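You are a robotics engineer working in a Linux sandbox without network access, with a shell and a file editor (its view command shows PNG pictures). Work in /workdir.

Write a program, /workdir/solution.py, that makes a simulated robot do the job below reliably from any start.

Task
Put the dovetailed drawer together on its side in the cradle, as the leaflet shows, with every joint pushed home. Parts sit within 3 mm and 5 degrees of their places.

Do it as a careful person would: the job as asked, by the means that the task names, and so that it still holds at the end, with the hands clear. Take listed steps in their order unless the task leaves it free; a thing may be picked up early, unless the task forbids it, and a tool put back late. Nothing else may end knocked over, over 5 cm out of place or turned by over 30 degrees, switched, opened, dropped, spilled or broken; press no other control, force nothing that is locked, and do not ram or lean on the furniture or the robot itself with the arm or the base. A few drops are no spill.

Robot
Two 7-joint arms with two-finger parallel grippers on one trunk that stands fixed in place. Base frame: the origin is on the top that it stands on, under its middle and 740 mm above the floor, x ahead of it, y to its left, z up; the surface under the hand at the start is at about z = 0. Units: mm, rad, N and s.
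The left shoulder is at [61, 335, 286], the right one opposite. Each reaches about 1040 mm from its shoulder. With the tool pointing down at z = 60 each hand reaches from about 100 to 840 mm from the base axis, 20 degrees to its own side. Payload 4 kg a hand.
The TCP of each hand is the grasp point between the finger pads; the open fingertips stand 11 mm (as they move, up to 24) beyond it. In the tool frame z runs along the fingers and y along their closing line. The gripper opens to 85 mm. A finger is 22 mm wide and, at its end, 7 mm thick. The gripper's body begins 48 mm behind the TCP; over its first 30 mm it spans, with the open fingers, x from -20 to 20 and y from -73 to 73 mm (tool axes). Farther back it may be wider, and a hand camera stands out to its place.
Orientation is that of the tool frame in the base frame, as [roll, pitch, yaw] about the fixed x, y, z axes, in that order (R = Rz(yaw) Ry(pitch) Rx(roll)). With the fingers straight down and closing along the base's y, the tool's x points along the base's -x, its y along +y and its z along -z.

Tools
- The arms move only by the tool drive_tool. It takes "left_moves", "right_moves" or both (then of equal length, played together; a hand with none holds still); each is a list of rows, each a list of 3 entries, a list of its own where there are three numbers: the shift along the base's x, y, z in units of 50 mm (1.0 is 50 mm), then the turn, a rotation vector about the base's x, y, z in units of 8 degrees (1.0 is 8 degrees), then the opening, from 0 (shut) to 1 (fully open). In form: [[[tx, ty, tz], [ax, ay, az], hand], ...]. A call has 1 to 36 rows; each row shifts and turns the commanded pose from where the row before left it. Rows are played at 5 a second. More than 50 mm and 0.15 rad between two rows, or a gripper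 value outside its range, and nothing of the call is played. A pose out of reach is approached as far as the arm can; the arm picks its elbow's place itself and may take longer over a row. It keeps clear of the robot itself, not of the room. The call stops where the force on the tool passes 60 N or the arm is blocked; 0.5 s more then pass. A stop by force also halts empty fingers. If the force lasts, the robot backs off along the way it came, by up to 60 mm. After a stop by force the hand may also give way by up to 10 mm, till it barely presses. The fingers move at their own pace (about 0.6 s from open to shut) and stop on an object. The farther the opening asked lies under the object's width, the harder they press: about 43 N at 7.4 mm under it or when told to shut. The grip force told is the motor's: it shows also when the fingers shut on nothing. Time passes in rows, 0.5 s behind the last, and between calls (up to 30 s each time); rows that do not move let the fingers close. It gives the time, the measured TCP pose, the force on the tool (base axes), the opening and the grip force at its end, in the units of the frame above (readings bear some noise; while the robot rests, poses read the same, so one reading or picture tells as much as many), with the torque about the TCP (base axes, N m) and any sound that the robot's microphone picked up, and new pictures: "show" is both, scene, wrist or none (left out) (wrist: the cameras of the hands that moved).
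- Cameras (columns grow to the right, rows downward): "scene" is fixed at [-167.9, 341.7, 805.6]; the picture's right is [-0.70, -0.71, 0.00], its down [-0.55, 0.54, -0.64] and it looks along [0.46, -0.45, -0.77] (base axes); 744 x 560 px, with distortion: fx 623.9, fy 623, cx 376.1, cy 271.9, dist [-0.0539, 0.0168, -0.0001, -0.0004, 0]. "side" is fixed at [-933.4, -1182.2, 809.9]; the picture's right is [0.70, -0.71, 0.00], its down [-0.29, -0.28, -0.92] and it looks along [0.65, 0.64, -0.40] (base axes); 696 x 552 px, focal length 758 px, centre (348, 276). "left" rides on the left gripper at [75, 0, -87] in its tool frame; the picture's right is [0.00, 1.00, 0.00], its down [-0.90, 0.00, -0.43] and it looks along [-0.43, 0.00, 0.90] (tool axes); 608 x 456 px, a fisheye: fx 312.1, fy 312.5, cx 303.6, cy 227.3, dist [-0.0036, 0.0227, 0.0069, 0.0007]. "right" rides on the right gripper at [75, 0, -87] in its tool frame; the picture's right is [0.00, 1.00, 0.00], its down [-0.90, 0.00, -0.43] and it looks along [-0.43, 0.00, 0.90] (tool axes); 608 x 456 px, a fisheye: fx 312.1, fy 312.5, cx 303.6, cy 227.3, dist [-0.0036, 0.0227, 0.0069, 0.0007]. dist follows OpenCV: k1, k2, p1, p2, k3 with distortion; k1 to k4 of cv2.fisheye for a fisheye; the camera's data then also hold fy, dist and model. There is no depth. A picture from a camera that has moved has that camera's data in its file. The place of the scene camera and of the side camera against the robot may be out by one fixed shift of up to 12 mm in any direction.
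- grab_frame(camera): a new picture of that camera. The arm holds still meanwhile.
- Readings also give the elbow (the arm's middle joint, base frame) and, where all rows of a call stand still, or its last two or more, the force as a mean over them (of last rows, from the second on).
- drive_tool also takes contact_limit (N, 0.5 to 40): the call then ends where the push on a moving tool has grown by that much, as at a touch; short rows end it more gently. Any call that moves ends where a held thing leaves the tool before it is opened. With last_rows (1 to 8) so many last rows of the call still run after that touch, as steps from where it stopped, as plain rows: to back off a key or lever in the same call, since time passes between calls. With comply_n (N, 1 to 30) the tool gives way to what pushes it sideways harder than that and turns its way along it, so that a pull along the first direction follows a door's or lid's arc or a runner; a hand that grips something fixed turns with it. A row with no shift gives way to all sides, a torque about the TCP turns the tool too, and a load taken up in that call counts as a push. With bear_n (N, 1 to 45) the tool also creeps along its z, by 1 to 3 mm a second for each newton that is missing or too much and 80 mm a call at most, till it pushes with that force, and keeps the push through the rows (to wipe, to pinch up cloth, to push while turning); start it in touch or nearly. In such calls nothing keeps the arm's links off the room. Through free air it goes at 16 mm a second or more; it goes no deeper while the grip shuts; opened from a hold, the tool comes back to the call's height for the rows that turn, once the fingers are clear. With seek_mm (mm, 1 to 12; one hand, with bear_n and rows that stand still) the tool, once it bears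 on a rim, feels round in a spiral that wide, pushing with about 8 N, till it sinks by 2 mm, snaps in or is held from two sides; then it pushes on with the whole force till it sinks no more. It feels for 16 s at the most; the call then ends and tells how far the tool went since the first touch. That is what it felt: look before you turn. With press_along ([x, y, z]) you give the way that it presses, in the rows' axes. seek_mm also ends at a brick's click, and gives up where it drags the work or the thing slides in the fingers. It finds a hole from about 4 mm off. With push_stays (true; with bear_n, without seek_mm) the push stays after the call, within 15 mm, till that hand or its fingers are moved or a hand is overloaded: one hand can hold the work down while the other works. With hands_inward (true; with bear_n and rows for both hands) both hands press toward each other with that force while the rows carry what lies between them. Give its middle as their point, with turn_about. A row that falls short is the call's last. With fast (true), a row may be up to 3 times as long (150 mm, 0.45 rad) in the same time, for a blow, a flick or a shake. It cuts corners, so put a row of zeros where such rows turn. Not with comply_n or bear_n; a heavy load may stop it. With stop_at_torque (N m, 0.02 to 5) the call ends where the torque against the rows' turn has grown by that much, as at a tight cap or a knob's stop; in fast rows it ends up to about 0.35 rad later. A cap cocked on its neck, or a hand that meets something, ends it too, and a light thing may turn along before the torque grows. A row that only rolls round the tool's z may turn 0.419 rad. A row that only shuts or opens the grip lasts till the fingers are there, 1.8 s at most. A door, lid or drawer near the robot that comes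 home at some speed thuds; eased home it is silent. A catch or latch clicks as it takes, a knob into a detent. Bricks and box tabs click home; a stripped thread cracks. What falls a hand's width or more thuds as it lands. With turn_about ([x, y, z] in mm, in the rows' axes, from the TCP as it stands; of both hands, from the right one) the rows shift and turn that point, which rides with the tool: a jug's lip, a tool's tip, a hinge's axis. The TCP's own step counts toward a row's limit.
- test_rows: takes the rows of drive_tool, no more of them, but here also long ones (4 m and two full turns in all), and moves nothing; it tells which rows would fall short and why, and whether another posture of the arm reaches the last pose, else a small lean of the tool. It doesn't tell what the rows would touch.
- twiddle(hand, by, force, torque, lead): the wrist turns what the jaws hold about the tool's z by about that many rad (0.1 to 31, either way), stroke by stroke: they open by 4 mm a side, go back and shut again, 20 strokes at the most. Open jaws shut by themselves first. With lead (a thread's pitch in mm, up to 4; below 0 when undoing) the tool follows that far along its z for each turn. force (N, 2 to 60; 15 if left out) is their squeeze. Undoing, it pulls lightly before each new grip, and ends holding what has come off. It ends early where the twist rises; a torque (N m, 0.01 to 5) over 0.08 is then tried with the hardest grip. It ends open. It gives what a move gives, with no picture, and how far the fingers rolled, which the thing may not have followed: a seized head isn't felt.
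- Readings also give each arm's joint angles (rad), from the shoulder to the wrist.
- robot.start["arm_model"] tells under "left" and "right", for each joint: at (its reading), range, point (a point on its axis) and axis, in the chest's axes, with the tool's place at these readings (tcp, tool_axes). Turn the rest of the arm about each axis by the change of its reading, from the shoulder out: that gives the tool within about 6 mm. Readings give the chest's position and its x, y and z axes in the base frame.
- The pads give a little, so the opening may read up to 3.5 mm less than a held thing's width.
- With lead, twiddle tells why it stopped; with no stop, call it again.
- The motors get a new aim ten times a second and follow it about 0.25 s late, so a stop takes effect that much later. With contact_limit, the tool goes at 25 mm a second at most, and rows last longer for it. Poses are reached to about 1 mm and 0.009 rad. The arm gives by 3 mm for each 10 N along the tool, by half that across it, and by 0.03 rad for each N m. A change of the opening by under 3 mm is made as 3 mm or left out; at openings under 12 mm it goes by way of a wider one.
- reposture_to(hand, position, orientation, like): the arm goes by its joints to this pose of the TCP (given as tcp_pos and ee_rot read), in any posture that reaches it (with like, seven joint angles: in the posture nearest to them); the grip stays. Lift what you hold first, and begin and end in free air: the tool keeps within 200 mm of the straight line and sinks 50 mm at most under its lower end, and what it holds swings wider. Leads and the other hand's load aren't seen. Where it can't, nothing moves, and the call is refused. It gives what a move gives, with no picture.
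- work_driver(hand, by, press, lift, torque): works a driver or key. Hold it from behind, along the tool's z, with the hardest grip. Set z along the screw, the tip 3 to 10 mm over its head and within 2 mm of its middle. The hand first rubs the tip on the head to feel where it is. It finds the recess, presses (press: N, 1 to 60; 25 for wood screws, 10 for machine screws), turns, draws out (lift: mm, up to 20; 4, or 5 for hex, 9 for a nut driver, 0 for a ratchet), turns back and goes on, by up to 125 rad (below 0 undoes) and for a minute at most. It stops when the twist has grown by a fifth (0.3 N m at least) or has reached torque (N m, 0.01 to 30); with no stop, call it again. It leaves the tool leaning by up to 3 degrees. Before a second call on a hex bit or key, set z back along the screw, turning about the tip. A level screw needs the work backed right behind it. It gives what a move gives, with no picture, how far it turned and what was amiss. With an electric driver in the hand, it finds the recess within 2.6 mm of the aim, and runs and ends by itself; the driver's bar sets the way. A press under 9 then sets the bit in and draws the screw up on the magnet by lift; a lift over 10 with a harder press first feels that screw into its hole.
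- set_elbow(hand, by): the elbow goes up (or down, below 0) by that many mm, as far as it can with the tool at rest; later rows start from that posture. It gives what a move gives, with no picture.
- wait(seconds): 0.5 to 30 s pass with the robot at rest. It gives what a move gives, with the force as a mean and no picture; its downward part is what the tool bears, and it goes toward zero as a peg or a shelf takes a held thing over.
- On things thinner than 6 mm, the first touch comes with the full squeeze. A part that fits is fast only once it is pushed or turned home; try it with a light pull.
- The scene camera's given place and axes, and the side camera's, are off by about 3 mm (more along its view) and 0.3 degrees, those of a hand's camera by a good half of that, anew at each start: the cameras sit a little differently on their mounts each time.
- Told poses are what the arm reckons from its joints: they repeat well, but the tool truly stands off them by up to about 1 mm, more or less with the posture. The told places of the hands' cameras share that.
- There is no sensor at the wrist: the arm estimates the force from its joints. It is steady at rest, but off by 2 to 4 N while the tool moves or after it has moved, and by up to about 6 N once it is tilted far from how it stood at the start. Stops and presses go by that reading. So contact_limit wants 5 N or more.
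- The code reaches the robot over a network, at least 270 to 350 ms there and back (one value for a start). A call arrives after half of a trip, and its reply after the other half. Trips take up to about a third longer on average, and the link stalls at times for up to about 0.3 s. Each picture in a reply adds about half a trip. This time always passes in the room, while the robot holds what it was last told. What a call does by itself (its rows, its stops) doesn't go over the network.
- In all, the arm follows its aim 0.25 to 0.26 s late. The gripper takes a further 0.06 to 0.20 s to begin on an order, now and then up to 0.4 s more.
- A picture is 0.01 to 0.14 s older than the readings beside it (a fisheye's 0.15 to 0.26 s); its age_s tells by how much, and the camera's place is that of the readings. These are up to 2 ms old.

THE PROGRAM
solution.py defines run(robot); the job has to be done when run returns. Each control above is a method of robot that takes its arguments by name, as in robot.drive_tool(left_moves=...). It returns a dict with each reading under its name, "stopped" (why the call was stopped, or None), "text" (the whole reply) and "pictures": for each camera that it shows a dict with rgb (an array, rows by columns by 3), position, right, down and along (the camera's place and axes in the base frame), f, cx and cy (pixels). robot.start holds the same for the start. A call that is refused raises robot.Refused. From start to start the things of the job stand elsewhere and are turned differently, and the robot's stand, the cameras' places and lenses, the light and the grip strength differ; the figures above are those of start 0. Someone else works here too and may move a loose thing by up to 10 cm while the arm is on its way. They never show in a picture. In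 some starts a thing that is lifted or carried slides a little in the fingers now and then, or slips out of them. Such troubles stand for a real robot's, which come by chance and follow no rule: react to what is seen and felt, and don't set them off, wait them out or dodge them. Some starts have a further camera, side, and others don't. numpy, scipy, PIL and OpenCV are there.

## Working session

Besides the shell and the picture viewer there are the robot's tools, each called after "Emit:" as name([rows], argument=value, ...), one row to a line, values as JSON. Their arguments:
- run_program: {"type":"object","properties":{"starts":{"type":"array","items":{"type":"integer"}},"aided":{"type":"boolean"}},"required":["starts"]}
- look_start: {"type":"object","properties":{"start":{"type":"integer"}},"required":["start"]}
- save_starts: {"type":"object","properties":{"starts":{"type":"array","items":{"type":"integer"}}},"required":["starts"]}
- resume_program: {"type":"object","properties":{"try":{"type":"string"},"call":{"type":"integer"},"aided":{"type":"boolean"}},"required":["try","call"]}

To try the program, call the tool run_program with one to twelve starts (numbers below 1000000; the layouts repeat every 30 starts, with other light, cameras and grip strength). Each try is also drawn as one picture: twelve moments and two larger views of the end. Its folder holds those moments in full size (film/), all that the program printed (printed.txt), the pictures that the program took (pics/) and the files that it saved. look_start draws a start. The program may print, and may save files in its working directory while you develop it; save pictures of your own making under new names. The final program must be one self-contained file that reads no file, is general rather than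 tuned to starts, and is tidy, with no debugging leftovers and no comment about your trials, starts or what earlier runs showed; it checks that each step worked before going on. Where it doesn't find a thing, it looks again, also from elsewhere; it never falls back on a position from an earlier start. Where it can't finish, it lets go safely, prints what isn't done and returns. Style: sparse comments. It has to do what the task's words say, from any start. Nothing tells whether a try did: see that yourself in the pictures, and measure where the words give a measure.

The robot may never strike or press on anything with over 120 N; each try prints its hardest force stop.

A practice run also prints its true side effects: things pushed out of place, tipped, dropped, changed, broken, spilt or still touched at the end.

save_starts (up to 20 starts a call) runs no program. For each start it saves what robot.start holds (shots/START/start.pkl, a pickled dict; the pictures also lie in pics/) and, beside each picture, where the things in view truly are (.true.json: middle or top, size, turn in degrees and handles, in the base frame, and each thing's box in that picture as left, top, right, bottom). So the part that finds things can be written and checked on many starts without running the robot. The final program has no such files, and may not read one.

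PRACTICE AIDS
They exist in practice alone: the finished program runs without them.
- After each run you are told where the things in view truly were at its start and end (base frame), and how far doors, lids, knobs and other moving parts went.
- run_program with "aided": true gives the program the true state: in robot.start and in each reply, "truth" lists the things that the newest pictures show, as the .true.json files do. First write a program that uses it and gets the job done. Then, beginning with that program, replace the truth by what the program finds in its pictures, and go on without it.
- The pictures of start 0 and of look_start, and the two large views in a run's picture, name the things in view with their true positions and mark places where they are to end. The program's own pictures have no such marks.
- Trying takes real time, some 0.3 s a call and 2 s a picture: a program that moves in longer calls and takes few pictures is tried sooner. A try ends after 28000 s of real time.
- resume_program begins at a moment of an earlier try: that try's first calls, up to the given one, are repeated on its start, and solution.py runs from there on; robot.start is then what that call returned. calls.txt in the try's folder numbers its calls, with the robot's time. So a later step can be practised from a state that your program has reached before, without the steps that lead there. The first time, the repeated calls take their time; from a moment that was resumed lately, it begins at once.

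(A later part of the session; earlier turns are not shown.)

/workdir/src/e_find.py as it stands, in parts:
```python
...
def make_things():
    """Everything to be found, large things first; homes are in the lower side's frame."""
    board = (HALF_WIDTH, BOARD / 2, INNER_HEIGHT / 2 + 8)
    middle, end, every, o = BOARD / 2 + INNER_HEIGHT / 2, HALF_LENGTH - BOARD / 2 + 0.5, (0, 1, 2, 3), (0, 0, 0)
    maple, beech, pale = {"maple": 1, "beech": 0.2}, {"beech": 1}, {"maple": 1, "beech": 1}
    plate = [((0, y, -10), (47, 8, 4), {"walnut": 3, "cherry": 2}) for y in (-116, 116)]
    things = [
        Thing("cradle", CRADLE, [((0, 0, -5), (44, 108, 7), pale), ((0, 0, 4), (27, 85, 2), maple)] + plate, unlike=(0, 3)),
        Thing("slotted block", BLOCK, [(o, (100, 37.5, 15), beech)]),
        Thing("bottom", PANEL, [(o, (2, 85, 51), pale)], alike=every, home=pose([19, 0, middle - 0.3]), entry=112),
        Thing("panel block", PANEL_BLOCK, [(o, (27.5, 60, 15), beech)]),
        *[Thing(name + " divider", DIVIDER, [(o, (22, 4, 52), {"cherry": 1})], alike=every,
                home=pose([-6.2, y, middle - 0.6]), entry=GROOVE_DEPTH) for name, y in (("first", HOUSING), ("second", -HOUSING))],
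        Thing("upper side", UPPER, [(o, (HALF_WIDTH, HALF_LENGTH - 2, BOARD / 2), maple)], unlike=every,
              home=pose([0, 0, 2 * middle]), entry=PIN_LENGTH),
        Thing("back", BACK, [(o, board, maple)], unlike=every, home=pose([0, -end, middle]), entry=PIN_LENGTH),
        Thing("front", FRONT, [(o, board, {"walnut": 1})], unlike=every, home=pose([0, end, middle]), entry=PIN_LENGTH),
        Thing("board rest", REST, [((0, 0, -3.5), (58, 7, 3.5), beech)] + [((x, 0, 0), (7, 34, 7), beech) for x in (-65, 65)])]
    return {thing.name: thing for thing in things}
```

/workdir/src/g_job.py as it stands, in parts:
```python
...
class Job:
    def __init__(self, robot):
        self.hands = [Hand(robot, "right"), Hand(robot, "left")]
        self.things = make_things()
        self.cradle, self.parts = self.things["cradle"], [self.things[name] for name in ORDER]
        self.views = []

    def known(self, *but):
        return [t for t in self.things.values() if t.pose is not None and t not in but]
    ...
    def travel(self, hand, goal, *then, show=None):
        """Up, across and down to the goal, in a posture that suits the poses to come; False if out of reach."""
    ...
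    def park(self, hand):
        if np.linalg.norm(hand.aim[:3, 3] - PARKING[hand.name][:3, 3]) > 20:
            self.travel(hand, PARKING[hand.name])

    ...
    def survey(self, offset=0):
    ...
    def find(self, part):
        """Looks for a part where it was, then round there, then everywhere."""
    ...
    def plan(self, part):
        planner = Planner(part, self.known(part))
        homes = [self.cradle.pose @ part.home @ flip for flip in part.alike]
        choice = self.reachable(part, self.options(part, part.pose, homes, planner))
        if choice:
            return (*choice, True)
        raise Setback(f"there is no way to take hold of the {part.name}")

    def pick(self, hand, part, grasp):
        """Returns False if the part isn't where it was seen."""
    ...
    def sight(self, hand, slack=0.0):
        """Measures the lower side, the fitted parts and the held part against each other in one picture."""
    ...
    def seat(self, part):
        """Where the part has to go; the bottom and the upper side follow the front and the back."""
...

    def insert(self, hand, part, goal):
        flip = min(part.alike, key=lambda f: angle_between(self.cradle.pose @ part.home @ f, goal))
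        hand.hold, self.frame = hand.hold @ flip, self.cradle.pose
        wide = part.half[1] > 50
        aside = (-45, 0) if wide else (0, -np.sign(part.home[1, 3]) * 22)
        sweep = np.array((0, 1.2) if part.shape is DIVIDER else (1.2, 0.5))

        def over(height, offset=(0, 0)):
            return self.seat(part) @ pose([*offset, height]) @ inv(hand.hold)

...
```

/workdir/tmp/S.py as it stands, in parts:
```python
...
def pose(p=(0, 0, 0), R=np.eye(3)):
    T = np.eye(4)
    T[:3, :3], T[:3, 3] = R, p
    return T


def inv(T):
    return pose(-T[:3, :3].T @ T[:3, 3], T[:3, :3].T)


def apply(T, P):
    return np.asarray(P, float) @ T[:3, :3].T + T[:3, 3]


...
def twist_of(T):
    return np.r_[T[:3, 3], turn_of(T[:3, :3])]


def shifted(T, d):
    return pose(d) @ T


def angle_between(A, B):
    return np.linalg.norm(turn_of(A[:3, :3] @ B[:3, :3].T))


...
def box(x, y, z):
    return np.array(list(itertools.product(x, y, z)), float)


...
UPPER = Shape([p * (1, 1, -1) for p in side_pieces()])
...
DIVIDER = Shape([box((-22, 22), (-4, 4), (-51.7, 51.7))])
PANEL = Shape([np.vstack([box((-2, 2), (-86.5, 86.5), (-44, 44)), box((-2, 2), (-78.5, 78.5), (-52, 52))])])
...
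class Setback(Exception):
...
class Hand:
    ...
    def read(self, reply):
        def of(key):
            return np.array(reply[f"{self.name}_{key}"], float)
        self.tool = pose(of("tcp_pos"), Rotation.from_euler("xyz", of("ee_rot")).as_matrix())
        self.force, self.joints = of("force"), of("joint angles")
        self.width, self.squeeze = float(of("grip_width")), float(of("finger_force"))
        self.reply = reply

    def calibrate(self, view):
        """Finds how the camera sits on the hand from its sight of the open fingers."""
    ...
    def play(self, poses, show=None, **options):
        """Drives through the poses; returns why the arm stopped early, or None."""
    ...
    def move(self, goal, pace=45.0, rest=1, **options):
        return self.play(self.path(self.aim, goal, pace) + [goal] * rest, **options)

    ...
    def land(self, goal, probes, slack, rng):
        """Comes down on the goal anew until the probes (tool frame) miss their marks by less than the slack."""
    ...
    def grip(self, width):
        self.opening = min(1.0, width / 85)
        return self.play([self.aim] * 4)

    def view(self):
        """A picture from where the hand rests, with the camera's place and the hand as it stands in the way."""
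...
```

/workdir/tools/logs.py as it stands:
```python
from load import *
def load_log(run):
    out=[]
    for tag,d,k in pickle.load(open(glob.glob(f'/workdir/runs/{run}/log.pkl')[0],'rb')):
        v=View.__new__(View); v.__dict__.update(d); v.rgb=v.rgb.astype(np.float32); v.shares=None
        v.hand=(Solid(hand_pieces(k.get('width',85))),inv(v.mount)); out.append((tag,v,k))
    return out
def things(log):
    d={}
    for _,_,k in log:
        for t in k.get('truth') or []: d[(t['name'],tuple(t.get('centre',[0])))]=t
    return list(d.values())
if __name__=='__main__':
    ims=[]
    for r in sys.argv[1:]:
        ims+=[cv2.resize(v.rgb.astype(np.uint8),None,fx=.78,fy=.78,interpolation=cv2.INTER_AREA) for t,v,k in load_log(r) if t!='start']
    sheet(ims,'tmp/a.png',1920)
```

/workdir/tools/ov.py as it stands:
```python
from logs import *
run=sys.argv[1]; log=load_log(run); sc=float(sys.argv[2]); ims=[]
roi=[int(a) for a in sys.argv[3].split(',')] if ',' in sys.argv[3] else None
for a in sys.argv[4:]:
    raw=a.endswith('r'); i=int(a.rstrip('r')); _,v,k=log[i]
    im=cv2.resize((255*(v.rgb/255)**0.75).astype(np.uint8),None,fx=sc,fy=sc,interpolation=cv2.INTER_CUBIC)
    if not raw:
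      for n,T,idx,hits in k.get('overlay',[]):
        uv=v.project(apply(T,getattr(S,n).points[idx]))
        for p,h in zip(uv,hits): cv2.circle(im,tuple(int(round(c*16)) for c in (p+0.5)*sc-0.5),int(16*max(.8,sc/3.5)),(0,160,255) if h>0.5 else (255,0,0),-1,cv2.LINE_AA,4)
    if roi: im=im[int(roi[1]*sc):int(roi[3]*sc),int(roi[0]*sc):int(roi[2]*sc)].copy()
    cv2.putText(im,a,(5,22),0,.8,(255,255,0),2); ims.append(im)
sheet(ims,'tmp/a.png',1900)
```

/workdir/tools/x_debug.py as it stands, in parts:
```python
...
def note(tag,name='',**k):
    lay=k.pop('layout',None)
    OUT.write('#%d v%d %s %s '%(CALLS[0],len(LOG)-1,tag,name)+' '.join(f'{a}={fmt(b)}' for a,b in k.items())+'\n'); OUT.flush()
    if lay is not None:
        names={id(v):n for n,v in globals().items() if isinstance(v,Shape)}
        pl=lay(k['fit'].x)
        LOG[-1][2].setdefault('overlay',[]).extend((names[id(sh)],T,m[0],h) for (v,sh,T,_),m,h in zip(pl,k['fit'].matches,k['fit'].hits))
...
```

View /workdir/start0/pics/000_scene.png

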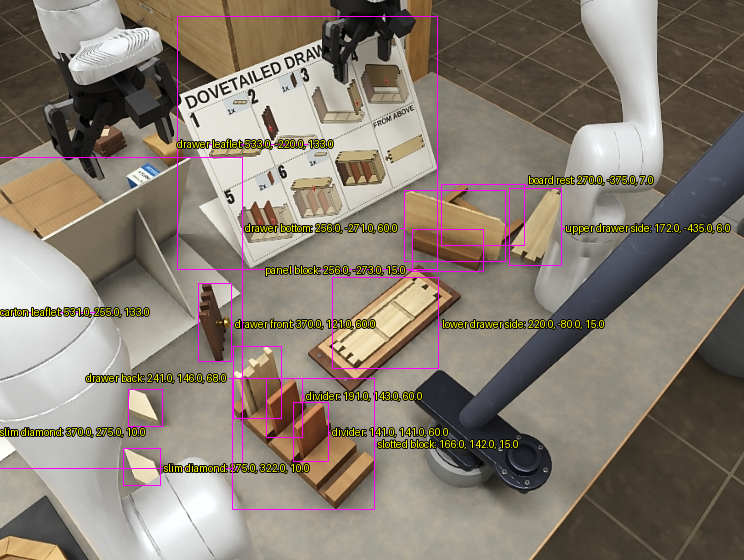

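```bash
cd /workdir; cat runs/013_start69/notes.txt | cut -c1-260 | tail -60; cat runs/013_start69/printed.txt; cat tools/t12.py
```

```text
#78 v26 wiggle back to=7.50 error=[-0.12 0.22 7.40 | -2 -1 5] force=[-1.3  0.4  0.8] stop=False
#80 v26 press back error=[-0.17 -0.09 -0.09 | 0 -0 5] force=[ 2.8  2.  11. ]
#82 v27 sight [] fit=q0.82 n1294 q=(0.83 0.80 0.87) n=(558 482 254) x=([-0.99 0.08 -1.24 | 1 1 -2] [0.26 0.35 -0.18 | 8 -1 1] [0.13 0.03 -0.00 | 1 1 6])
#133 v27 plan bottom hand=left cost=2.47 span=4.00 start=[337.84 -225.63 99.66 | -49 4 -226] end=[289.21 -30.28 112.31 | 0 -3 -1570]
#135 v28 accept bottom ok=True fit=q0.86 c0.92 m0.86 n243 pose=[338.09 -227.39 58.50 | -32 -34 -1797]
#135 v28 approach bottom off=[-0.37 0.56 0.87 | 4 9 -1]
#136 v29 accept bottom ok=True fit=q0.84 c0.95 m0.84 n427 pose=[337.69 -227.27 59.25 | -41 -24 -1796]
#136 v29 approach bottom off=[-0.00 -0.42 0.75 | -12 -1 1]
#139 v29 grip bottom width=4.00 squeeze=39.80 force=[ 2.4 -2.1 -0.4]
#142 v30 sight bottom fit=q0.82 n1045 q=(0.85 0.80 0.82 0.78) n=(451 253 259 82) x=([-2.22 1.29 0.17 | 1 2 -1] [0.23 -0.86 0.16 | 11 2 -7] [0.12 0.25 -0.03 | -0 6 7] [-0.46 -0.01 -0.89 | -0 5 2])
#144 v31 sight bottom fit=q0.80 n628 q=(0.85 0.83 0.78 0.66) n=(270 194 82 82) x=([-1.60 0.52 -0.42 | 1 2 -1] [0.36 -0.65 0.10 | 5 2 -6] [0.21 0.11 -0.12 | -6 6 -1] [0.08 0.00 -0.00 | -0 0 0])
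#145 v31 hover bottom error=[-0.72 -0.25 114.31 | -4 1 1]
#148 v31 wiggle bottom to=90 error=[-0.92 0.41 90.11 | 0 1 2] force=[-0.4 -0.3 -1.4] stop=False
#149 v32 sight bottom fit=q0.81 n616 q=(0.89 0.78 0.85 0.67) n=(283 208 43 82) x=([-1.39 0.79 0.36 | 1 0 -1] [0.10 -0.56 0.27 | 1 -0 -5] [0.21 -0.63 -0.00 | 1 5 1] [0.00 -0.01 0.01 | -0 -0 0])
#150 v32 down bottom error=[-0.64 0.09 4.98 | 2 1 -3] force=[2.9 0.3 0.8] stop=False
#151 v32 wiggle bottom to=0.50 error=[-0.64 0.43 -1.02 | 3 1 -3] force=[-0.5 -2.   0.6] stop=False
#153 v32 press bottom error=[-0.34 0.28 -1.42 | 9 1 -1] force=[-1.4  0.  11.6]
#155 v33 sight [] fit=q0.77 n804 q=(0.88 0.79 0.74 0.62) n=(310 221 102 171) x=([-1.66 0.60 -0.22 | 1 2 -2] [0.31 -0.61 0.16 | 6 7 0] [0.08 0.55 -0.08 | -11 3 5] [0.03 -0.44 0.04 | -0 2 4])
#156 v33 plan first divider hand=left cost=2.31 span=8.00 start=[295.86 207.26 101.21 | -4 -1 -1506] end=[264.00 -2.60 111.77 | -1 -2 1]
#158 v34 accept first divider ok=True fit=q0.83 c0.96 m0.83 n145 pose=[294.40 209.83 62.55 | 40 -3 1626]
#158 v34 approach first divider off=[2.80 1.21 3.26 | 21 -31 -9]
#159 v35 accept first divider ok=True fit=q0.80 c0.92 m0.80 n284 pose=[294.44 212.00 64.27 | 60 -28 1627]
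#159 v35 approach first divider off=[2.21 -0.12 1.66 | -4 -28 2]
#162 v35 grip first divider width=8.00 squeeze=44.20 force=[3.6 0.2 0.5]
#165 v36 sight first divider fit=q0.22 n1026 q=(0.50 0.10 0.19 0.03 0.31) n=(219 295 263 130 119) x=([-2.62 1.90 -0.73 | 1 0 -1] [0.32 -0.71 0.05 | 4 1 3] [0.27 0.23 0.09 | 10 -5 1] [0.10 0.10 0.04 | -1 1 1] [-0.28 -0.14 -0.03 | -0 22 -1])
#167 v37 sight first divider fit=q0.23 n839 q=(0.47 0.11 0.16 0.00 0.41) n=(176 231 261 50 121) x=([-2.96 1.85 -1.86 | 2 -1 0] [0.28 -0.77 0.11 | -2 1 1] [0.30 0.29 -0.01 | 21 -9 -3] [0.00 0.00 0.00 | -0 0 0] [-0.01 -0.02 0.01 | -1 -0 0])
#168 v37 hover first divider error=[-4.74 -1.16 21.32 | 10 2 -1]
#169 v37 wiggle first divider to=0.30 error=[-6.95 -2.58 14.42 | -0 8 -6] force=[-14.3   4.1  35.7] stop=False
#171 v38 sight first divider fit=q0.19 n1100 q=(0.38 0.09 0.19 0.09 0.29) n=(226 337 292 126 119) x=([-3.02 4.67 -0.70 | 1 -2 -4] [-0.09 -0.13 -0.02 | -4 -4 -1] [-0.03 -0.16 0.05 | 19 -7 6] [0.19 -0.00 0.10 | 1 3 -1] [-1.20 0.22 0.91 | 0 -42 1])
#173 v39 sight first divider fit=q0.23 n881 q=(0.38 0.09 0.17 0.30 0.32) n=(232 207 293 30 119) x=([-2.94 5.43 -0.88 | -1 1 -1] [0.26 -0.72 0.06 | 3 3 2] [0.35 -0.14 0.48 | 6 0 4] [0.10 1.63 -0.24 | 12 1 4] [0.01 0.05 0.03 | -1 0 0])
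#174 v39 hover first divider error=[0.43 -0.44 7.15 | -5 -1 -4]
#175 v39 wiggle first divider to=0.30 error=[0.85 -0.92 4.26 | -7 -4 -4] force=[ 1.8 -0.8 10.3] stop=False
#177 v40 sight first divider fit=q0.20 n1084 q=(0.36 0.10 0.21 0.09 0.28) n=(242 341 267 113 121) x=([-3.46 5.87 1.75 | -0 1 -1] [0.12 -0.06 0.07 | -10 -3 1] [0.37 0.04 0.23 | 9 1 4] [0.16 -0.00 0.08 | 6 2 -3] [0.96 0.03 1.63 | -1 -16 0])
#179 v41 sight first divider fit=q0.23 n857 q=(0.40 0.11 0.15 0.27 0.32) n=(213 214 274 35 121) x=([-3.43 6.31 0.70 | -0 2 -2] [0.25 -0.40 0.06 | -3 2 -0] [0.37 -0.59 0.33 | 13 2 2] [0.13 1.08 -0.12 | 6 1 4] [0.02 -0.02 0.00 | -1 0 -0])
#180 v41 hover first divider error=[-0.14 -0.30 6.55 | -1 1 -1]
#181 v41 wiggle first divider to=0.30 error=[0.66 -0.75 1.85 | -7 1 -1] force=[ 3.1 -0.1  5.8] stop=False
#183 v41 press first divider error=[0.55 -1.27 1.65 | -5 -1 -1] force=[ 1.7  2.  17.7]
#185 v42 sight [] fit=q0.27 n1172 q=(0.44 0.16 0.23 0.12 0.47) n=(205 349 269 147 202) x=([-2.72 4.02 -0.15 | 0 2 1] [-0.20 0.74 -0.02 | 15 1 -4] [-0.02 0.49 -0.08 | 4 -3 6] [0.37 0.55 0.17 | -0 3 -4] [0.46 -0.31 0.09 | -5 7 -1])
#186 v42 plan second divider hand=left cost=2.23 span=8.00 start=[345.83 210.25 100.98 | -20 8 -1514] end=[264.03 -58.00 111.85 | -1 -2 1]
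#188 v43 accept second divider ok=True fit=q0.77 c0.89 m0.77 n143 pose=[342.70 215.99 65.92 | 23 64 -1535]
#188 v43 approach second divider off=[-6.16 -2.18 6.85 | -6 64 -21]
#189 v44 accept second divider ok=True fit=q0.73 c0.87 m0.73 n285 pose=[342.61 217.24 66.16 | 40 82 -1539]
#189 v44 approach second divider off=[-1.26 -0.05 0.17 | -1 23 -3]
#192 v44 grip second divider width=8.00 squeeze=44.00 force=[0.6 0.  0.4]
#195 v45 sight second divider fit=q0.22 n1179 q=(0.50 0.13 0.13 0.09 0.17 0.52) n=(164 298 264 133 201 119) x=([-2.58 -0.45 -0.20 | 0 1 0] [0.62 -0.16 0.14 | -24 -5 2] [0.24 0.01 -0.02 | 11 2 -3] [0.15 -0.00 0.07 | 1 2 -1] [0.32 -1.02 0.04 | -13 -0 5] [-2.49 -
#197 v46 sight second divider fit=q0.25 n1176 q=(0.53 0.21 0.12 0.13 0.21 0.52) n=(149 310 266 131 201 119) x=([-3.09 2.48 -1.14 | 1 2 1] [0.60 -0.04 0.08 | 5 12 5] [-0.12 -0.20 0.01 | 14 -5 -1] [-0.10 0.78 -0.10 | 8 -1 -7] [0.04 -0.66 0.02 | 5 2 -3] [-0.06 -0
#198 v46 hover second divider error=[1.04 -5.10 25.18 | -17 -11 -4]
#199 v46 wiggle second divider to=0.30 error=[1.77 -5.93 19.19 | -20 -14 -2] force=[-1.   1.3 40. ] stop=False
#201 v47 sight second divider fit=q0.24 n1170 q=(0.53 0.16 0.16 0.11 0.15 0.52) n=(165 295 266 128 201 115) x=([-3.29 2.73 -0.64 | -0 -0 0] [0.22 -0.07 0.09 | -12 -0 -6] [0.24 0.29 0.07 | 11 -3 3] [0.02 -0.02 0.01 | 3 0 -2] [-0.16 0.05 -0.06 | 3 -1 -3] [-3.34 
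#203 v48 sight second divider fit=q0.27 n988 q=(0.57 0.22 0.12 0.20 0.16 0.53) n=(132 325 193 41 182 115) x=([-2.98 1.82 -1.37 | 1 2 -1] [0.19 -0.37 0.08 | 4 4 -4] [0.22 0.89 -0.05 | 10 -3 -3] [0.12 -0.85 -0.06 | -2 1 -2] [0.10 0.48 0.08 | -0 4 -2] [-0.04 -0.0
#204 v48 hover second divider error=[-1.44 -0.81 18.18 | -1 3 -3]
#205 v48 wiggle second divider to=0.30 error=[-0.17 -1.73 18.71 | -8 -3 -3] force=[-0.5  1.2  2.3] stop=True
#207 v49 sight second divider fit=q0.23 n1161 q=(0.55 0.18 0.14 0.06 0.14 0.51) n=(153 292 272 128 201 115) x=([-3.39 1.28 -0.18 | 0 1 1] [0.64 -0.46 0.20 | -13 3 0] [0.13 0.42 -0.03 | 13 -4 -2] [0.09 0.00 0.05 | -0 1 0] [0.03 0.32 0.03 | -5 -1 1] [-1.06 0.01 
#209 v50 sight second divider fit=q0.27 n967 q=(0.62 0.19 0.18 0.20 0.15 0.50) n=(125 318 183 42 184 115) x=([-2.83 1.97 -0.61 | -1 -1 -1] [-0.07 0.19 -0.03 | -8 -6 -2] [0.29 0.47 0.14 | 5 2 -2] [0.00 0.81 0.15 | 10 0 -1] [-0.17 0.06 -0.06 | 7 1 -4] [-0.00 0.0
#210 v50 hover second divider error=[-1.60 -1.13 16.93 | -1 2 2]
#211 v50 wiggle second divider to=0.30 error=[-1.35 -2.47 17.42 | 3 3 4] force=[-0.4  0.9  2.9] stop=True
#213 v51 sight second divider fit=q0.22 n1191 q=(0.46 0.14 0.14 0.06 0.22 0.50) n=(174 295 273 131 203 115) x=([-3.15 2.81 -1.10 | 0 -0 0] [0.39 -0.21 0.06 | -12 2 3] [0.07 -0.34 0.08 | 23 -5 -2] [0.02 0.00 0.01 | -2 0 1] [-0.17 1.19 -0.06 | 8 0 2] [-0.25 0.01
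#215 v52 sight second divider fit=q0.28 n917 q=(0.75 0.23 0.15 0.14 0.16 0.47) n=(96 296 184 42 184 115) x=([-3.54 2.29 -1.05 | -1 2 0] [0.73 0.25 0.30 | -20 7 7] [0.38 1.24 0.04 | 5 -1 -4] [-0.04 0.15 -0.00 | -1 -1 1] [0.15 -0.28 0.04 | -6 1 -1] [-0.02 0.03 -
#216 v52 hover second divider error=[-0.90 -1.04 17.05 | -1 0 -7]
#217 v52 wiggle second divider to=0.30 error=[-0.21 -2.48 17.86 | -2 -2 -7] force=[ 2.3 -0.3  5. ] stop=True
the second divider doesn't go in
fitted [1, 1, 1, 1, 0, 0] calls 219 views 53
from logs import *
class Rb:
    start=pickle.load(open('shots/0/start.pkl','rb'))
job=Job(Rb); log=load_log(sys.argv[1]); k=log[int(sys.argv[3]) if len(sys.argv)>3 else -1][2]
for n,(p,f) in k['things'].items(): job.things[n].pose=p; job.things[n].fitted=f
part=job.things[sys.argv[2]]; pl=Planner(part,job.known(part)); goal=job.cradle.pose@part.home
print(twist_of(part.pose)); print(pl.far_side)
for g in grasps(part,part.pose):
    a=part.pose@inv(g.hold); b=goal@inv(g.hold)
    if b[2,2]<-0.45 and abs(inv(g.hold)[2,3])>20: print(round(g.span),inv(g.hold)[:3,3].round(),'lean %.0f %.0f'%(np.arccos(-a[2,2])/DEG,np.arccos(-b[2,2])/DEG),'%.1f %.1f'%(pl.cost(a,g.opening),pl.cost(b,int(g.span)+10)),fits_in_hand(part,g),[within_reach(h,a) and within_reach(h,b) for h in job.hands])
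```

```bash
cd /workdir; python - <<'EOF'
s=open('src/g_job.py').read()
i=s.index("    def insert(self, hand, part, goal):")
new='''    def over(self, hand, height, offset=(0, 0)):
        return self.seat(hand.load) @ pose([*offset, height]) @ inv(hand.hold)

    def miss(self, hand):
        return twist_of(inv(self.seat(hand.load)) @ hand.tool @ hand.hold)

    def line_up(self, hand, height, offset, slack):
        part = hand.load
        foot = box(*np.c_[-part.half, part.half])[::2]
        hand.land(self.over(hand, height, offset), apply(hand.hold, foot), slack, self.rng)
        note("lined", part.name, miss=self.miss(hand))

    def sink(self, hand, height, pace=1.0, limit=7):
        """Straight down to a height above the seat; False if the part stands on something before that."""
        stop = hand.move(shifted(hand.aim, (height - self.miss(hand)[2]) * Z), pace, contact_limit=limit)
        note("sink", hand.load.name, to=height, miss=self.miss(hand), f=hand.force, stop=bool(stop))
        return self.miss(hand)[2] < height + 2

    def sway(self, hand, top, bottom, sweep, count):
        """Sinks while going to and fro along x, so that the edge finds its groove."""
        heights = np.linspace(top, bottom, 8 * count + 1)
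        stop = hand.play([self.over(hand, h, (-sweep * np.cos(k * np.pi / 4), 0)) for k, h in enumerate(heights)] +
                         [self.over(hand, bottom)] * 2, contact_limit=10)
        note("sway", hand.load.name, to=bottom, miss=self.miss(hand), f=hand.force, stop=bool(stop))
        return self.miss(hand)[2] < bottom + 2

    def enter(self, hand, part, slack, steps):
        """Lines the part up just above its joints and tries places round there till it goes in."""
        for offset in steps:
            hand.move(self.over(hand, part.entry + 7, (-1, 0)), pace=8, rest=2, show="wrist", contact_limit=10)
            self.sight(hand)
            self.line_up(hand, part.entry + 3, offset, slack)
            if self.sink(hand, max(0, part.entry - 5)):
                return
            hand.move(shifted(hand.aim, 7 * Z), pace=4, rest=0)
        raise Setback(f"the {part.name} doesn't find its joints")

    def slide_bottom(self, hand, part):
        hand.move(self.over(hand, part.entry + 4, (-1, 0)), pace=8, rest=2, show="wrist", contact_limit=10)
        self.sight(hand)
        self.line_up(hand, part.entry, (-1.2, 0), (0.35, 0.5))
        self.sink(hand, 97, 3)
        self.sway(hand, 96, 92, 1.1, 3)
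        self.sight(hand)
        self.sink(hand, 7, 4, 10)
        for sweep in (0.6, 1.0, 1.4):
            if self.sway(hand, 6, 0, sweep, 3):
                return
        raise Setback("the bottom doesn't find its groove")

    def insert(self, hand, part, goal):
        flip = min(part.alike, key=lambda f: angle_between(self.cradle.pose @ part.home @ f, goal))
        hand.hold, self.frame = hand.hold @ flip, self.cradle.pose
        aside = (-45, 0) if part.half[1] > 50 else (-14 * (part.shape is DIVIDER), -np.sign(part.home[1, 3]) * 18)
        if not self.travel(hand, self.over(hand, part.entry + 45, aside), self.over(hand, 0), show="wrist"):
            raise Setback("the cradle is out of reach")
        self.sight(hand, 2)
        hand.move(self.over(hand, part.entry + 45, (-6, 0)), pace=15, rest=1)
        steps = np.array([0, 0, 0.35, -0.35, 0.7, -0.7, 1.1, -1.1])[:, None]
        if part.shape is PANEL:
            self.slide_bottom(hand, part)
        elif part.shape is DIVIDER:
            self.enter(hand, part, (0.5, 0.15), steps * (0, 1))
        elif part.shape is UPPER:
            self.enter(hand, part, (0.2, 0.2), steps * (1, 0))
        else:
            self.enter(hand, part, (0.2, 0.35), steps * (1, 0))
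        self.sink(hand, -2, limit=10)
        if self.miss(hand)[2] > 2:
            raise Setback(f"the {part.name} doesn't go home")
        hand.move(shifted(hand.aim, -4 * Z), pace=2, rest=2)
        note("press", part.name, miss=self.miss(hand), force=hand.force)
        hand.move(shifted(hand.aim, max(0, hand.tool[2, 3] - hand.aim[2, 3] - 1) * Z), pace=2)
        note("relax", part.name, miss=self.miss(hand), force=hand.force)
        part.fitted = True
        self.release(hand)
        self.sight(hand)

    def release(self, hand):
        hand.load = None
        hand.grip(hand.span + 12)
        hand.move(hand.aim @ pose(-80 * Z), pace=20, rest=2, show="wrist")

    def work(self):
        for _ in range(10):
            part = next((p for p in self.parts if not p.fitted), None)
            if part is None:
                break
            try:
                if part.pose is None:
                    self.find(part)
                hand, grasp, goal, direct = self.plan(part)
                if not self.pick(hand, part, grasp):
                    self.find(part)
                    continue
                self.insert(hand, part, goal)
            except Setback as why:
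                print(why)
                return
        for hand in self.hands:
            self.park(hand)

    def run(self):
        for hand in self.hands:
            hand.calibrate(hand.view())
            hand.move(pose([*hand.aim[:2, 3], max(340, hand.aim[2, 3])], hand.aim[:3, :3]))
        self.survey()
        self.work()


def run(robot):
    Job(robot).run()
'''
s=s[:i]+new
s=s.replace("        self.views = []\n\n    def known","        self.views, self.rng = [], np.random.default_rng(0)\n\n    def known")
open('src/g_job.py','w').write(s)
s=open('src/e_find.py').read()
s=s.replace("home=pose([-6.2, y,","home=pose([-6.6, y,")
open('src/e_find.py','w').write(s)
EOF
export OMP_NUM_THREADS=1 OPENBLAS_NUM_THREADS=1; python tools/resume.py 013_start69 27
```

```text
call 82 left None
```

Emit:
resume_program(try="013_start69", call=82, aided=true)

```text
start 69: the program ran to its end; ended at 269 s after 25 calls; force stops 0; side effects: dovetail bottom is still touched; picture: runs/019_start69/film.png
truly, at the start (base frame, mm): drawer front middle [414.0, 63.0, 60.0], turned 31.0 degrees; drawer back middle [395.0, 214.0, 68.0], turned 4.0 degrees; drawer bottom middle [337.0, -227.0, 60.0], turned -13.0 degrees; divider middle [296.0, 208.0, 60.0], turned 4.0 degrees; divider middle [346.0, 211.0, 60.0], turned 4.0 degrees; upper drawer side middle [326.0, -429.0, 13.0], turned -38.0 degrees; drawer leaflet middle [573.0, -193.0, 133.0], turned -90.0 degrees; slotted block middle [321.0, 209.0, 15.0], turned 4.0 degrees; carton leaflet middle [581.0, 305.0, 133.0], turned 90.0 degrees; slim diamond middle [420.0, 325.0, 10.0], turned -83.0 degrees; panel block middle [337.0, -230.0, 15.0], turned -103.0 degrees; slim diamond middle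 [325.0, 372.0, 10.0], turned -86.0 degrees; lower drawer side middle [270.0, -30.0, 15.0], turned -90.0 degrees; slim diamond middle [230.0, 325.0, 10.0], turned -96.0 degrees; slim diamond middle [420.0, 420.0, 10.0], turned -99.0 degrees; board rest middle [299.0, -376.0, 7.0], turned -83.0 degrees
truly, at the end (base frame, mm): drawer front middle [270.0, 69.0, 69.0], turned -90.0 degrees; drawer back middle [270.0, -120.0, 69.0], turned -90.0 degrees; drawer bottom middle [289.0, -30.0, 69.0], turned -90.0 degrees; divider middle [296.0, 208.0, 60.0], turned 4.0 degrees; divider middle [346.0, 211.0, 60.0], turned 4.0 degrees; upper drawer side middle [326.0, -429.0, 13.0], turned -38.0 degrees; lower drawer side middle [270.0, -30.0, 15.0], turned -90.0 degrees; panel block middle [337.0, -230.0, 15.0], turned -103.0 degrees; slotted block middle [321.0, 209.0, 15.0], turned 4.0 degrees; drawer leaflet middle [573.0, -193.0, 133.0], turned -90.0 degrees; slim diamond middle [230.0, 420.0, 10.0], turned -82.0 degrees; slim diamond middle [325.0, 372.0, 10.0], turned -86.0 degrees; board rest middle [299.0, -376.0, 7.0], turned -83.0 degrees; slim diamond middle [420.0, 420.0, 10.0], turned -99.0 degrees; slim diamond middle [230.0, 325.0, 10.0], turned -96.0 degrees; ten-sided frame middle [285.0, 600.0, 12.0], turned -90.0 degrees
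the bottom doesn't find its groove
fitted [1, 1, 0, 0, 0, 0] calls 25 views 5
```

```bash
cd /workdir; cat runs/019_start69/notes.txt | cut -c1-280; cd /workdir; python tools/ov.py 019_start69 1.5 - 2 3 4
```

```text
#0 v-1 plan bottom hand=right cost=1.85 span=4.00 start=[337.84 -225.63 99.66 | -49 4 -226] end=[289.21 -30.28 112.31 | 0 -3 -1570]
#4 v-1 travel left extra=135 swing=True off=[-0.50 0.10 -0.10 | 0 0 2] dq=[0.03 0.   0.03 0.   0.   0.   0.  ] t=204.40
#6 v-1 travel right extra=0 swing=True off=[0.36 0.01 0.04 | 3 -2 -6] dq=[ 0.03 -0.    0.03  0.   -0.   -0.    0.01] t=209.50
#7 v0 accept bottom ok=True fit=q0.88 c0.93 m0.88 n227 pose=[337.47 -227.37 59.29 | -52 -41 -1796]
#7 v0 approach bottom off=[-0.22 -0.05 1.65 | -2 -8 -1]
#8 v1 accept bottom ok=True fit=q0.87 c0.96 m0.87 n416 pose=[336.55 -227.10 59.58 | -69 -18 -1796]
#8 v1 approach bottom off=[-0.04 -0.96 0.30 | -25 1 1]
#11 v1 grip bottom width=4.00 squeeze=40.00 force=[ 0.3 -0.1  0.2]
#14 v1 travel right extra=0 swing=True off=[0.12 0.20 0.24 | 2 -4 -4] dq=[-0.05  0.01 -0.05 -0.01  0.01  0.   -0.  ] t=228.90
#15 v2 sight bottom fit=q0.81 n1027 q=(0.88 0.79 0.81 0.60) n=(438 251 256 82) x=([-2.62 1.53 0.81 | 1 1 1] [0.22 -0.43 0.15 | 8 3 -5] [0.02 0.69 -0.04 | -9 3 6] [-0.04 -0.07 1.07 | 0 -14 0])
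#17 v3 sight bottom fit=q0.79 n641 q=(0.88 0.80 0.73 0.61) n=(298 187 74 82) x=([-1.88 1.82 -0.12 | 0 2 1] [0.31 -0.36 0.00 | 5 1 7] [0.04 -0.49 -0.04 | 1 7 1] [-0.02 0.10 0.01 | 0 -0 -1])
#18 v3 land  tries=1 miss=[0.14 0.1  0.5 ]
#18 v3 lined bottom miss=[-1.13 0.31 112.14 | -4 2 -1]
#19 v3 sink bottom to=97 miss=[-1.43 -0.29 96.34 | -4 2 -1] f=[-0.3  1.1  0.4] stop=False
#20 v3 sway bottom to=92 miss=[-0.07 -0.44 93.04 | -5 -4 -1] f=[-0.5  1.   2.2] stop=False
#21 v4 sight bottom fit=q0.79 n621 q=(0.85 0.76 0.81 0.75) n=(305 192 42 82) x=([-1.93 1.49 -0.89 | 0 2 3] [0.33 -0.73 0.00 | 7 3 -6] [0.30 -0.55 -0.00 | 3 5 1] [-0.03 0.10 0.00 | 0 -0 -1])
#22 v4 sink bottom to=7 miss=[0.08 0.55 5.51 | -0 -3 -2] f=[-0.4  0.2 -1.8] stop=False
#23 v4 sway bottom to=0 miss=[0.76 0.04 3.40 | 9 3 -2] f=[-1.2 -0.8  2.2] stop=True
#24 v4 sway bottom to=0 miss=[1.10 0.58 3.00 | 10 -1 -2] f=[-0.3 -0.6  7.5] stop=False
#25 v4 sway bottom to=0 miss=[1.27 0.14 3.00 | 9 5 0] f=[-1.8 -0.1  2.7] stop=True
```

View /workdir/tmp/a.png

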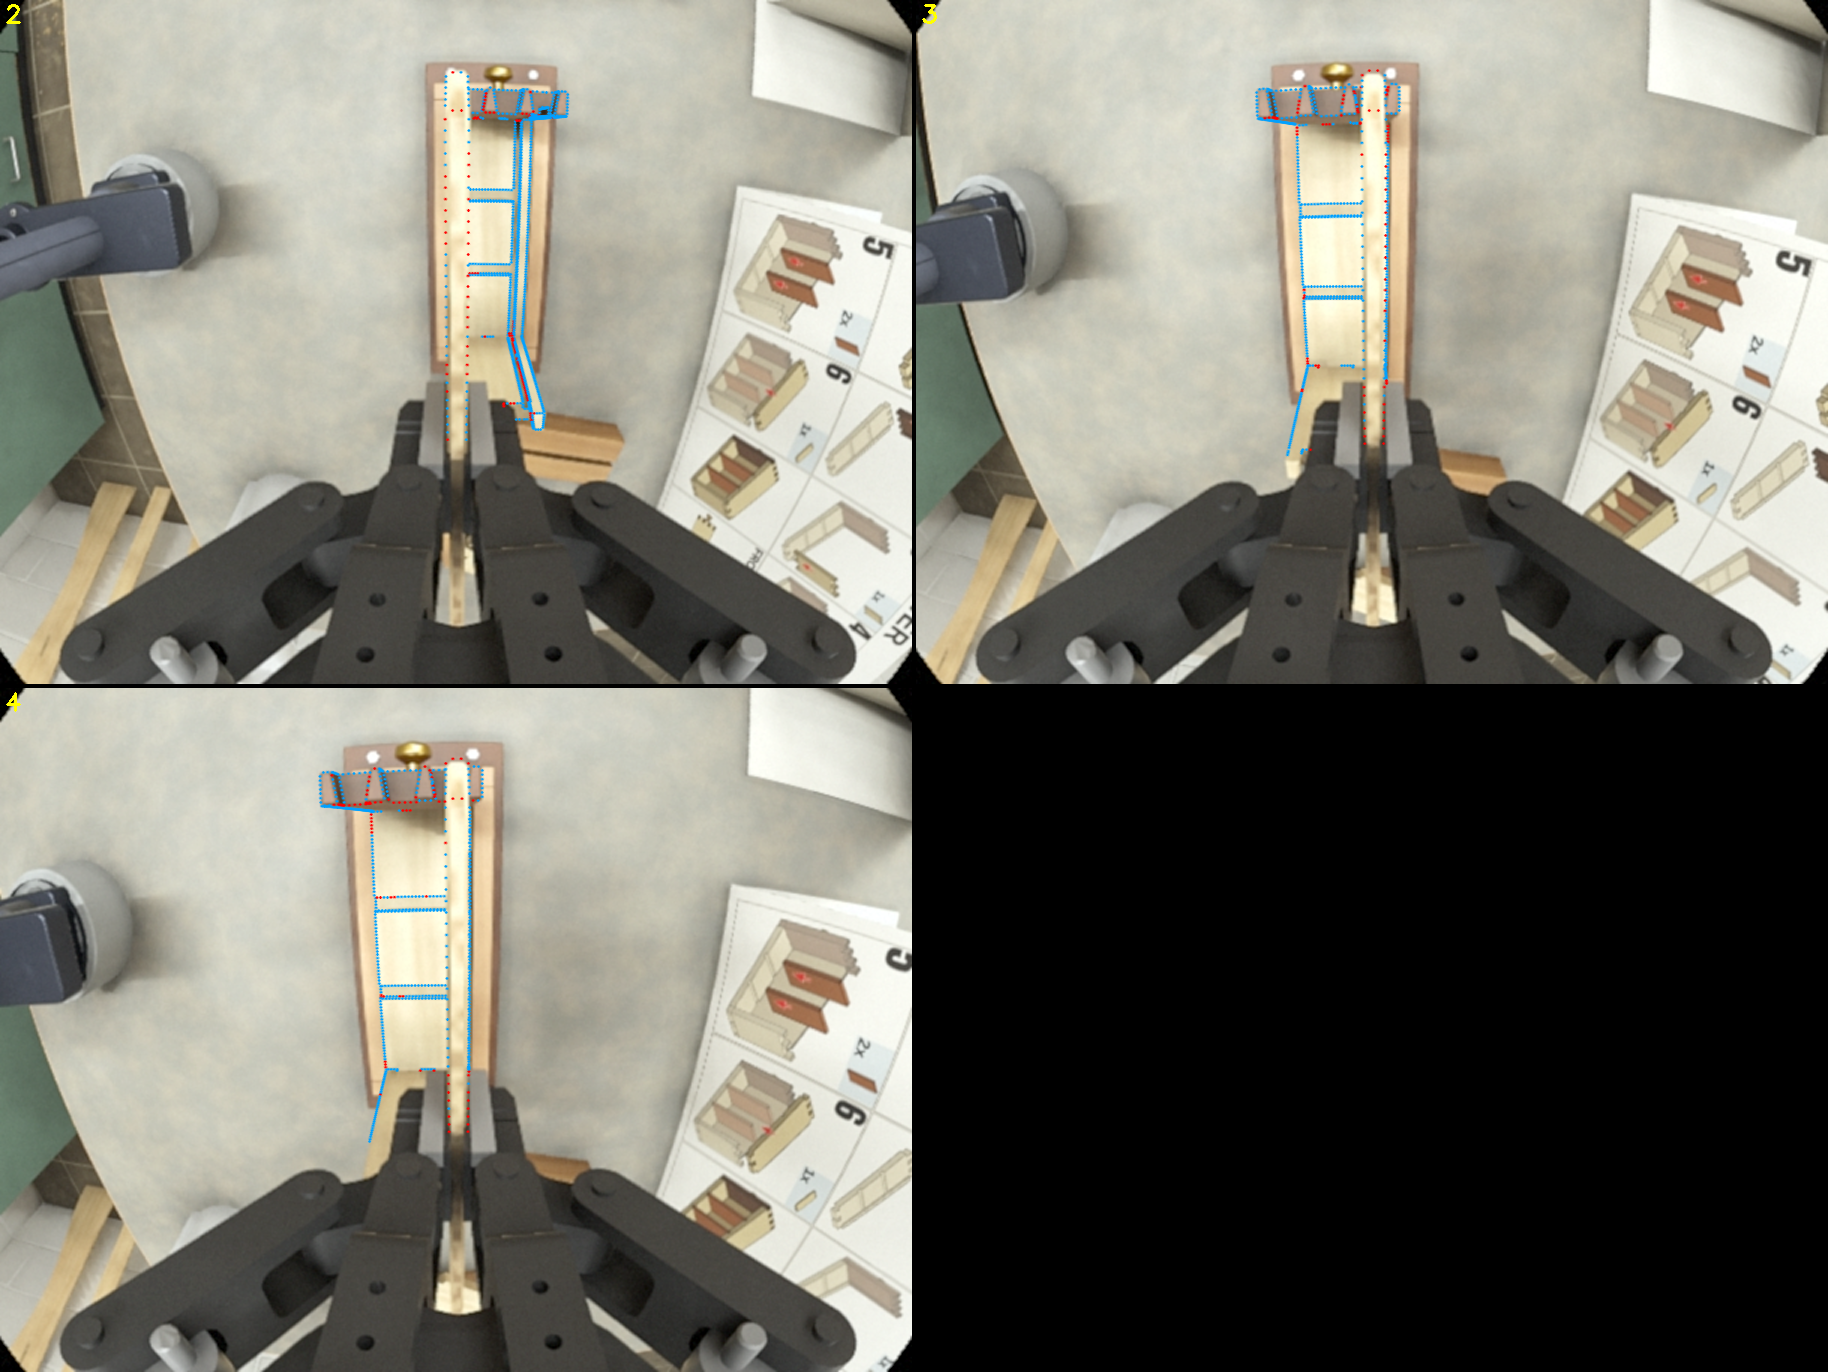

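```bash
cd /workdir; python tools/ov.py 019_start69 5 200,30,390,130 2r 2 3r 3 4r 4; ls runs/019_start69/film; cat runs/019_start69/calls.txt | tail -12 | cut -c1-200
```

```text
00_186s.png
01_204s.png
02_204s.png
03_217s.png
04_217s.png
05_229s.png
06_229s.png
07_245s.png
08_245s.png
09_263s.png
10_263s.png
11_269s.png
96 228.9 s reposture_to
97 230.1 s drive_tool
98 232.1 s drive_tool
99 234.9 s drive_tool
100 236.8 s drive_tool
101 239.0 s drive_tool
102 245.2 s drive_tool
103 245.5 s grab_frame
104 251.2 s drive_tool
105 257.1 s drive_tool
106 263.4 s drive_tool
107 269.3 s drive_tool
```

View /workdir/tmp/a.png

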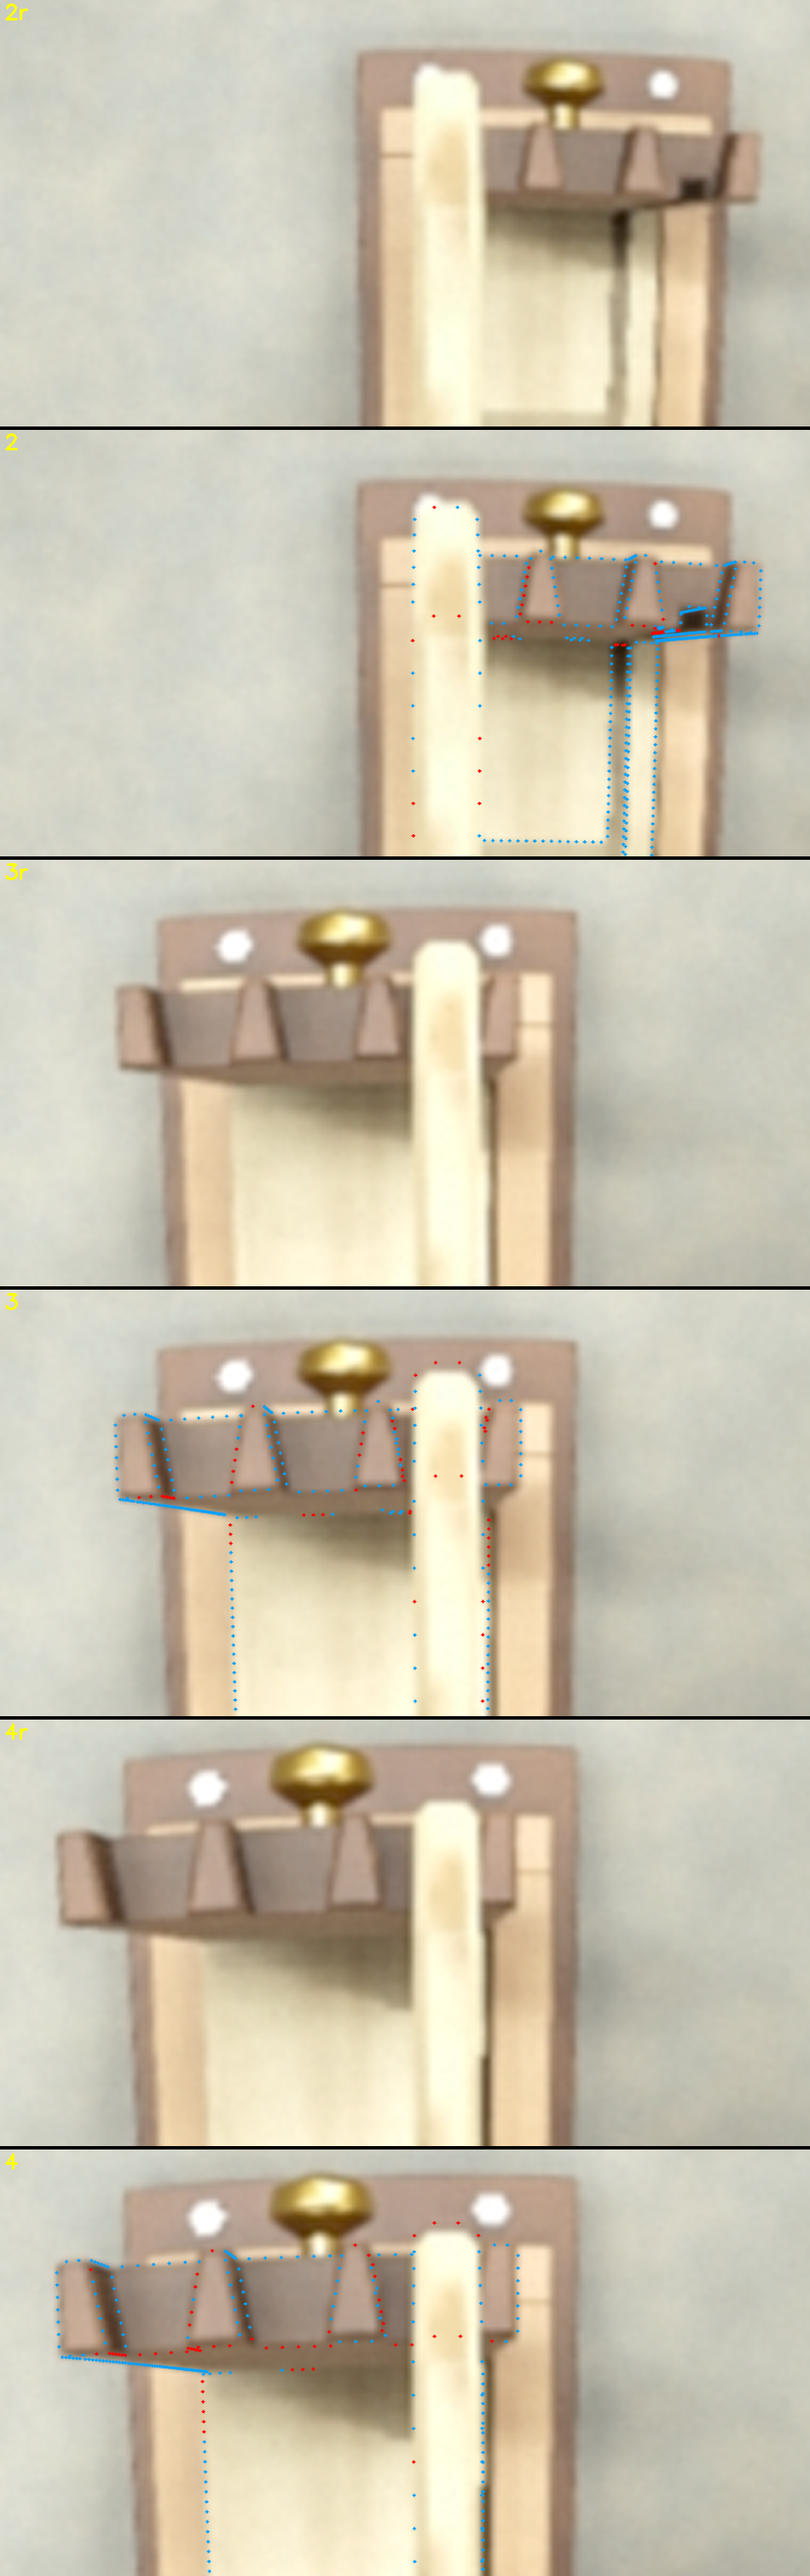

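```bash
cd /workdir; python -c "
from PIL import Image
import glob
for f in sorted(glob.glob('runs/019_start69/film/*'))[-5:]: print(f,Image.open(f).size)
"; ls runs/019_start69 runs/019_start69/pics | tail -20
```

```text
runs/019_start69/film/07_245s.png (640, 400)
runs/019_start69/film/08_245s.png (640, 400)
runs/019_start69/film/09_263s.png (640, 400)
runs/019_start69/film/10_263s.png (640, 400)
runs/019_start69/film/11_269s.png (640, 400)
film.png
log.pkl
notes.txt
pics
printed.txt
solution.py

runs/019_start69/pics:
107_left.json
107_left.png
115_right.json
115_right.png
116_right.json
116_right.png
125_right.json
125_right.png
127_right.json
127_right.png
132_right.json
132_right.png
```

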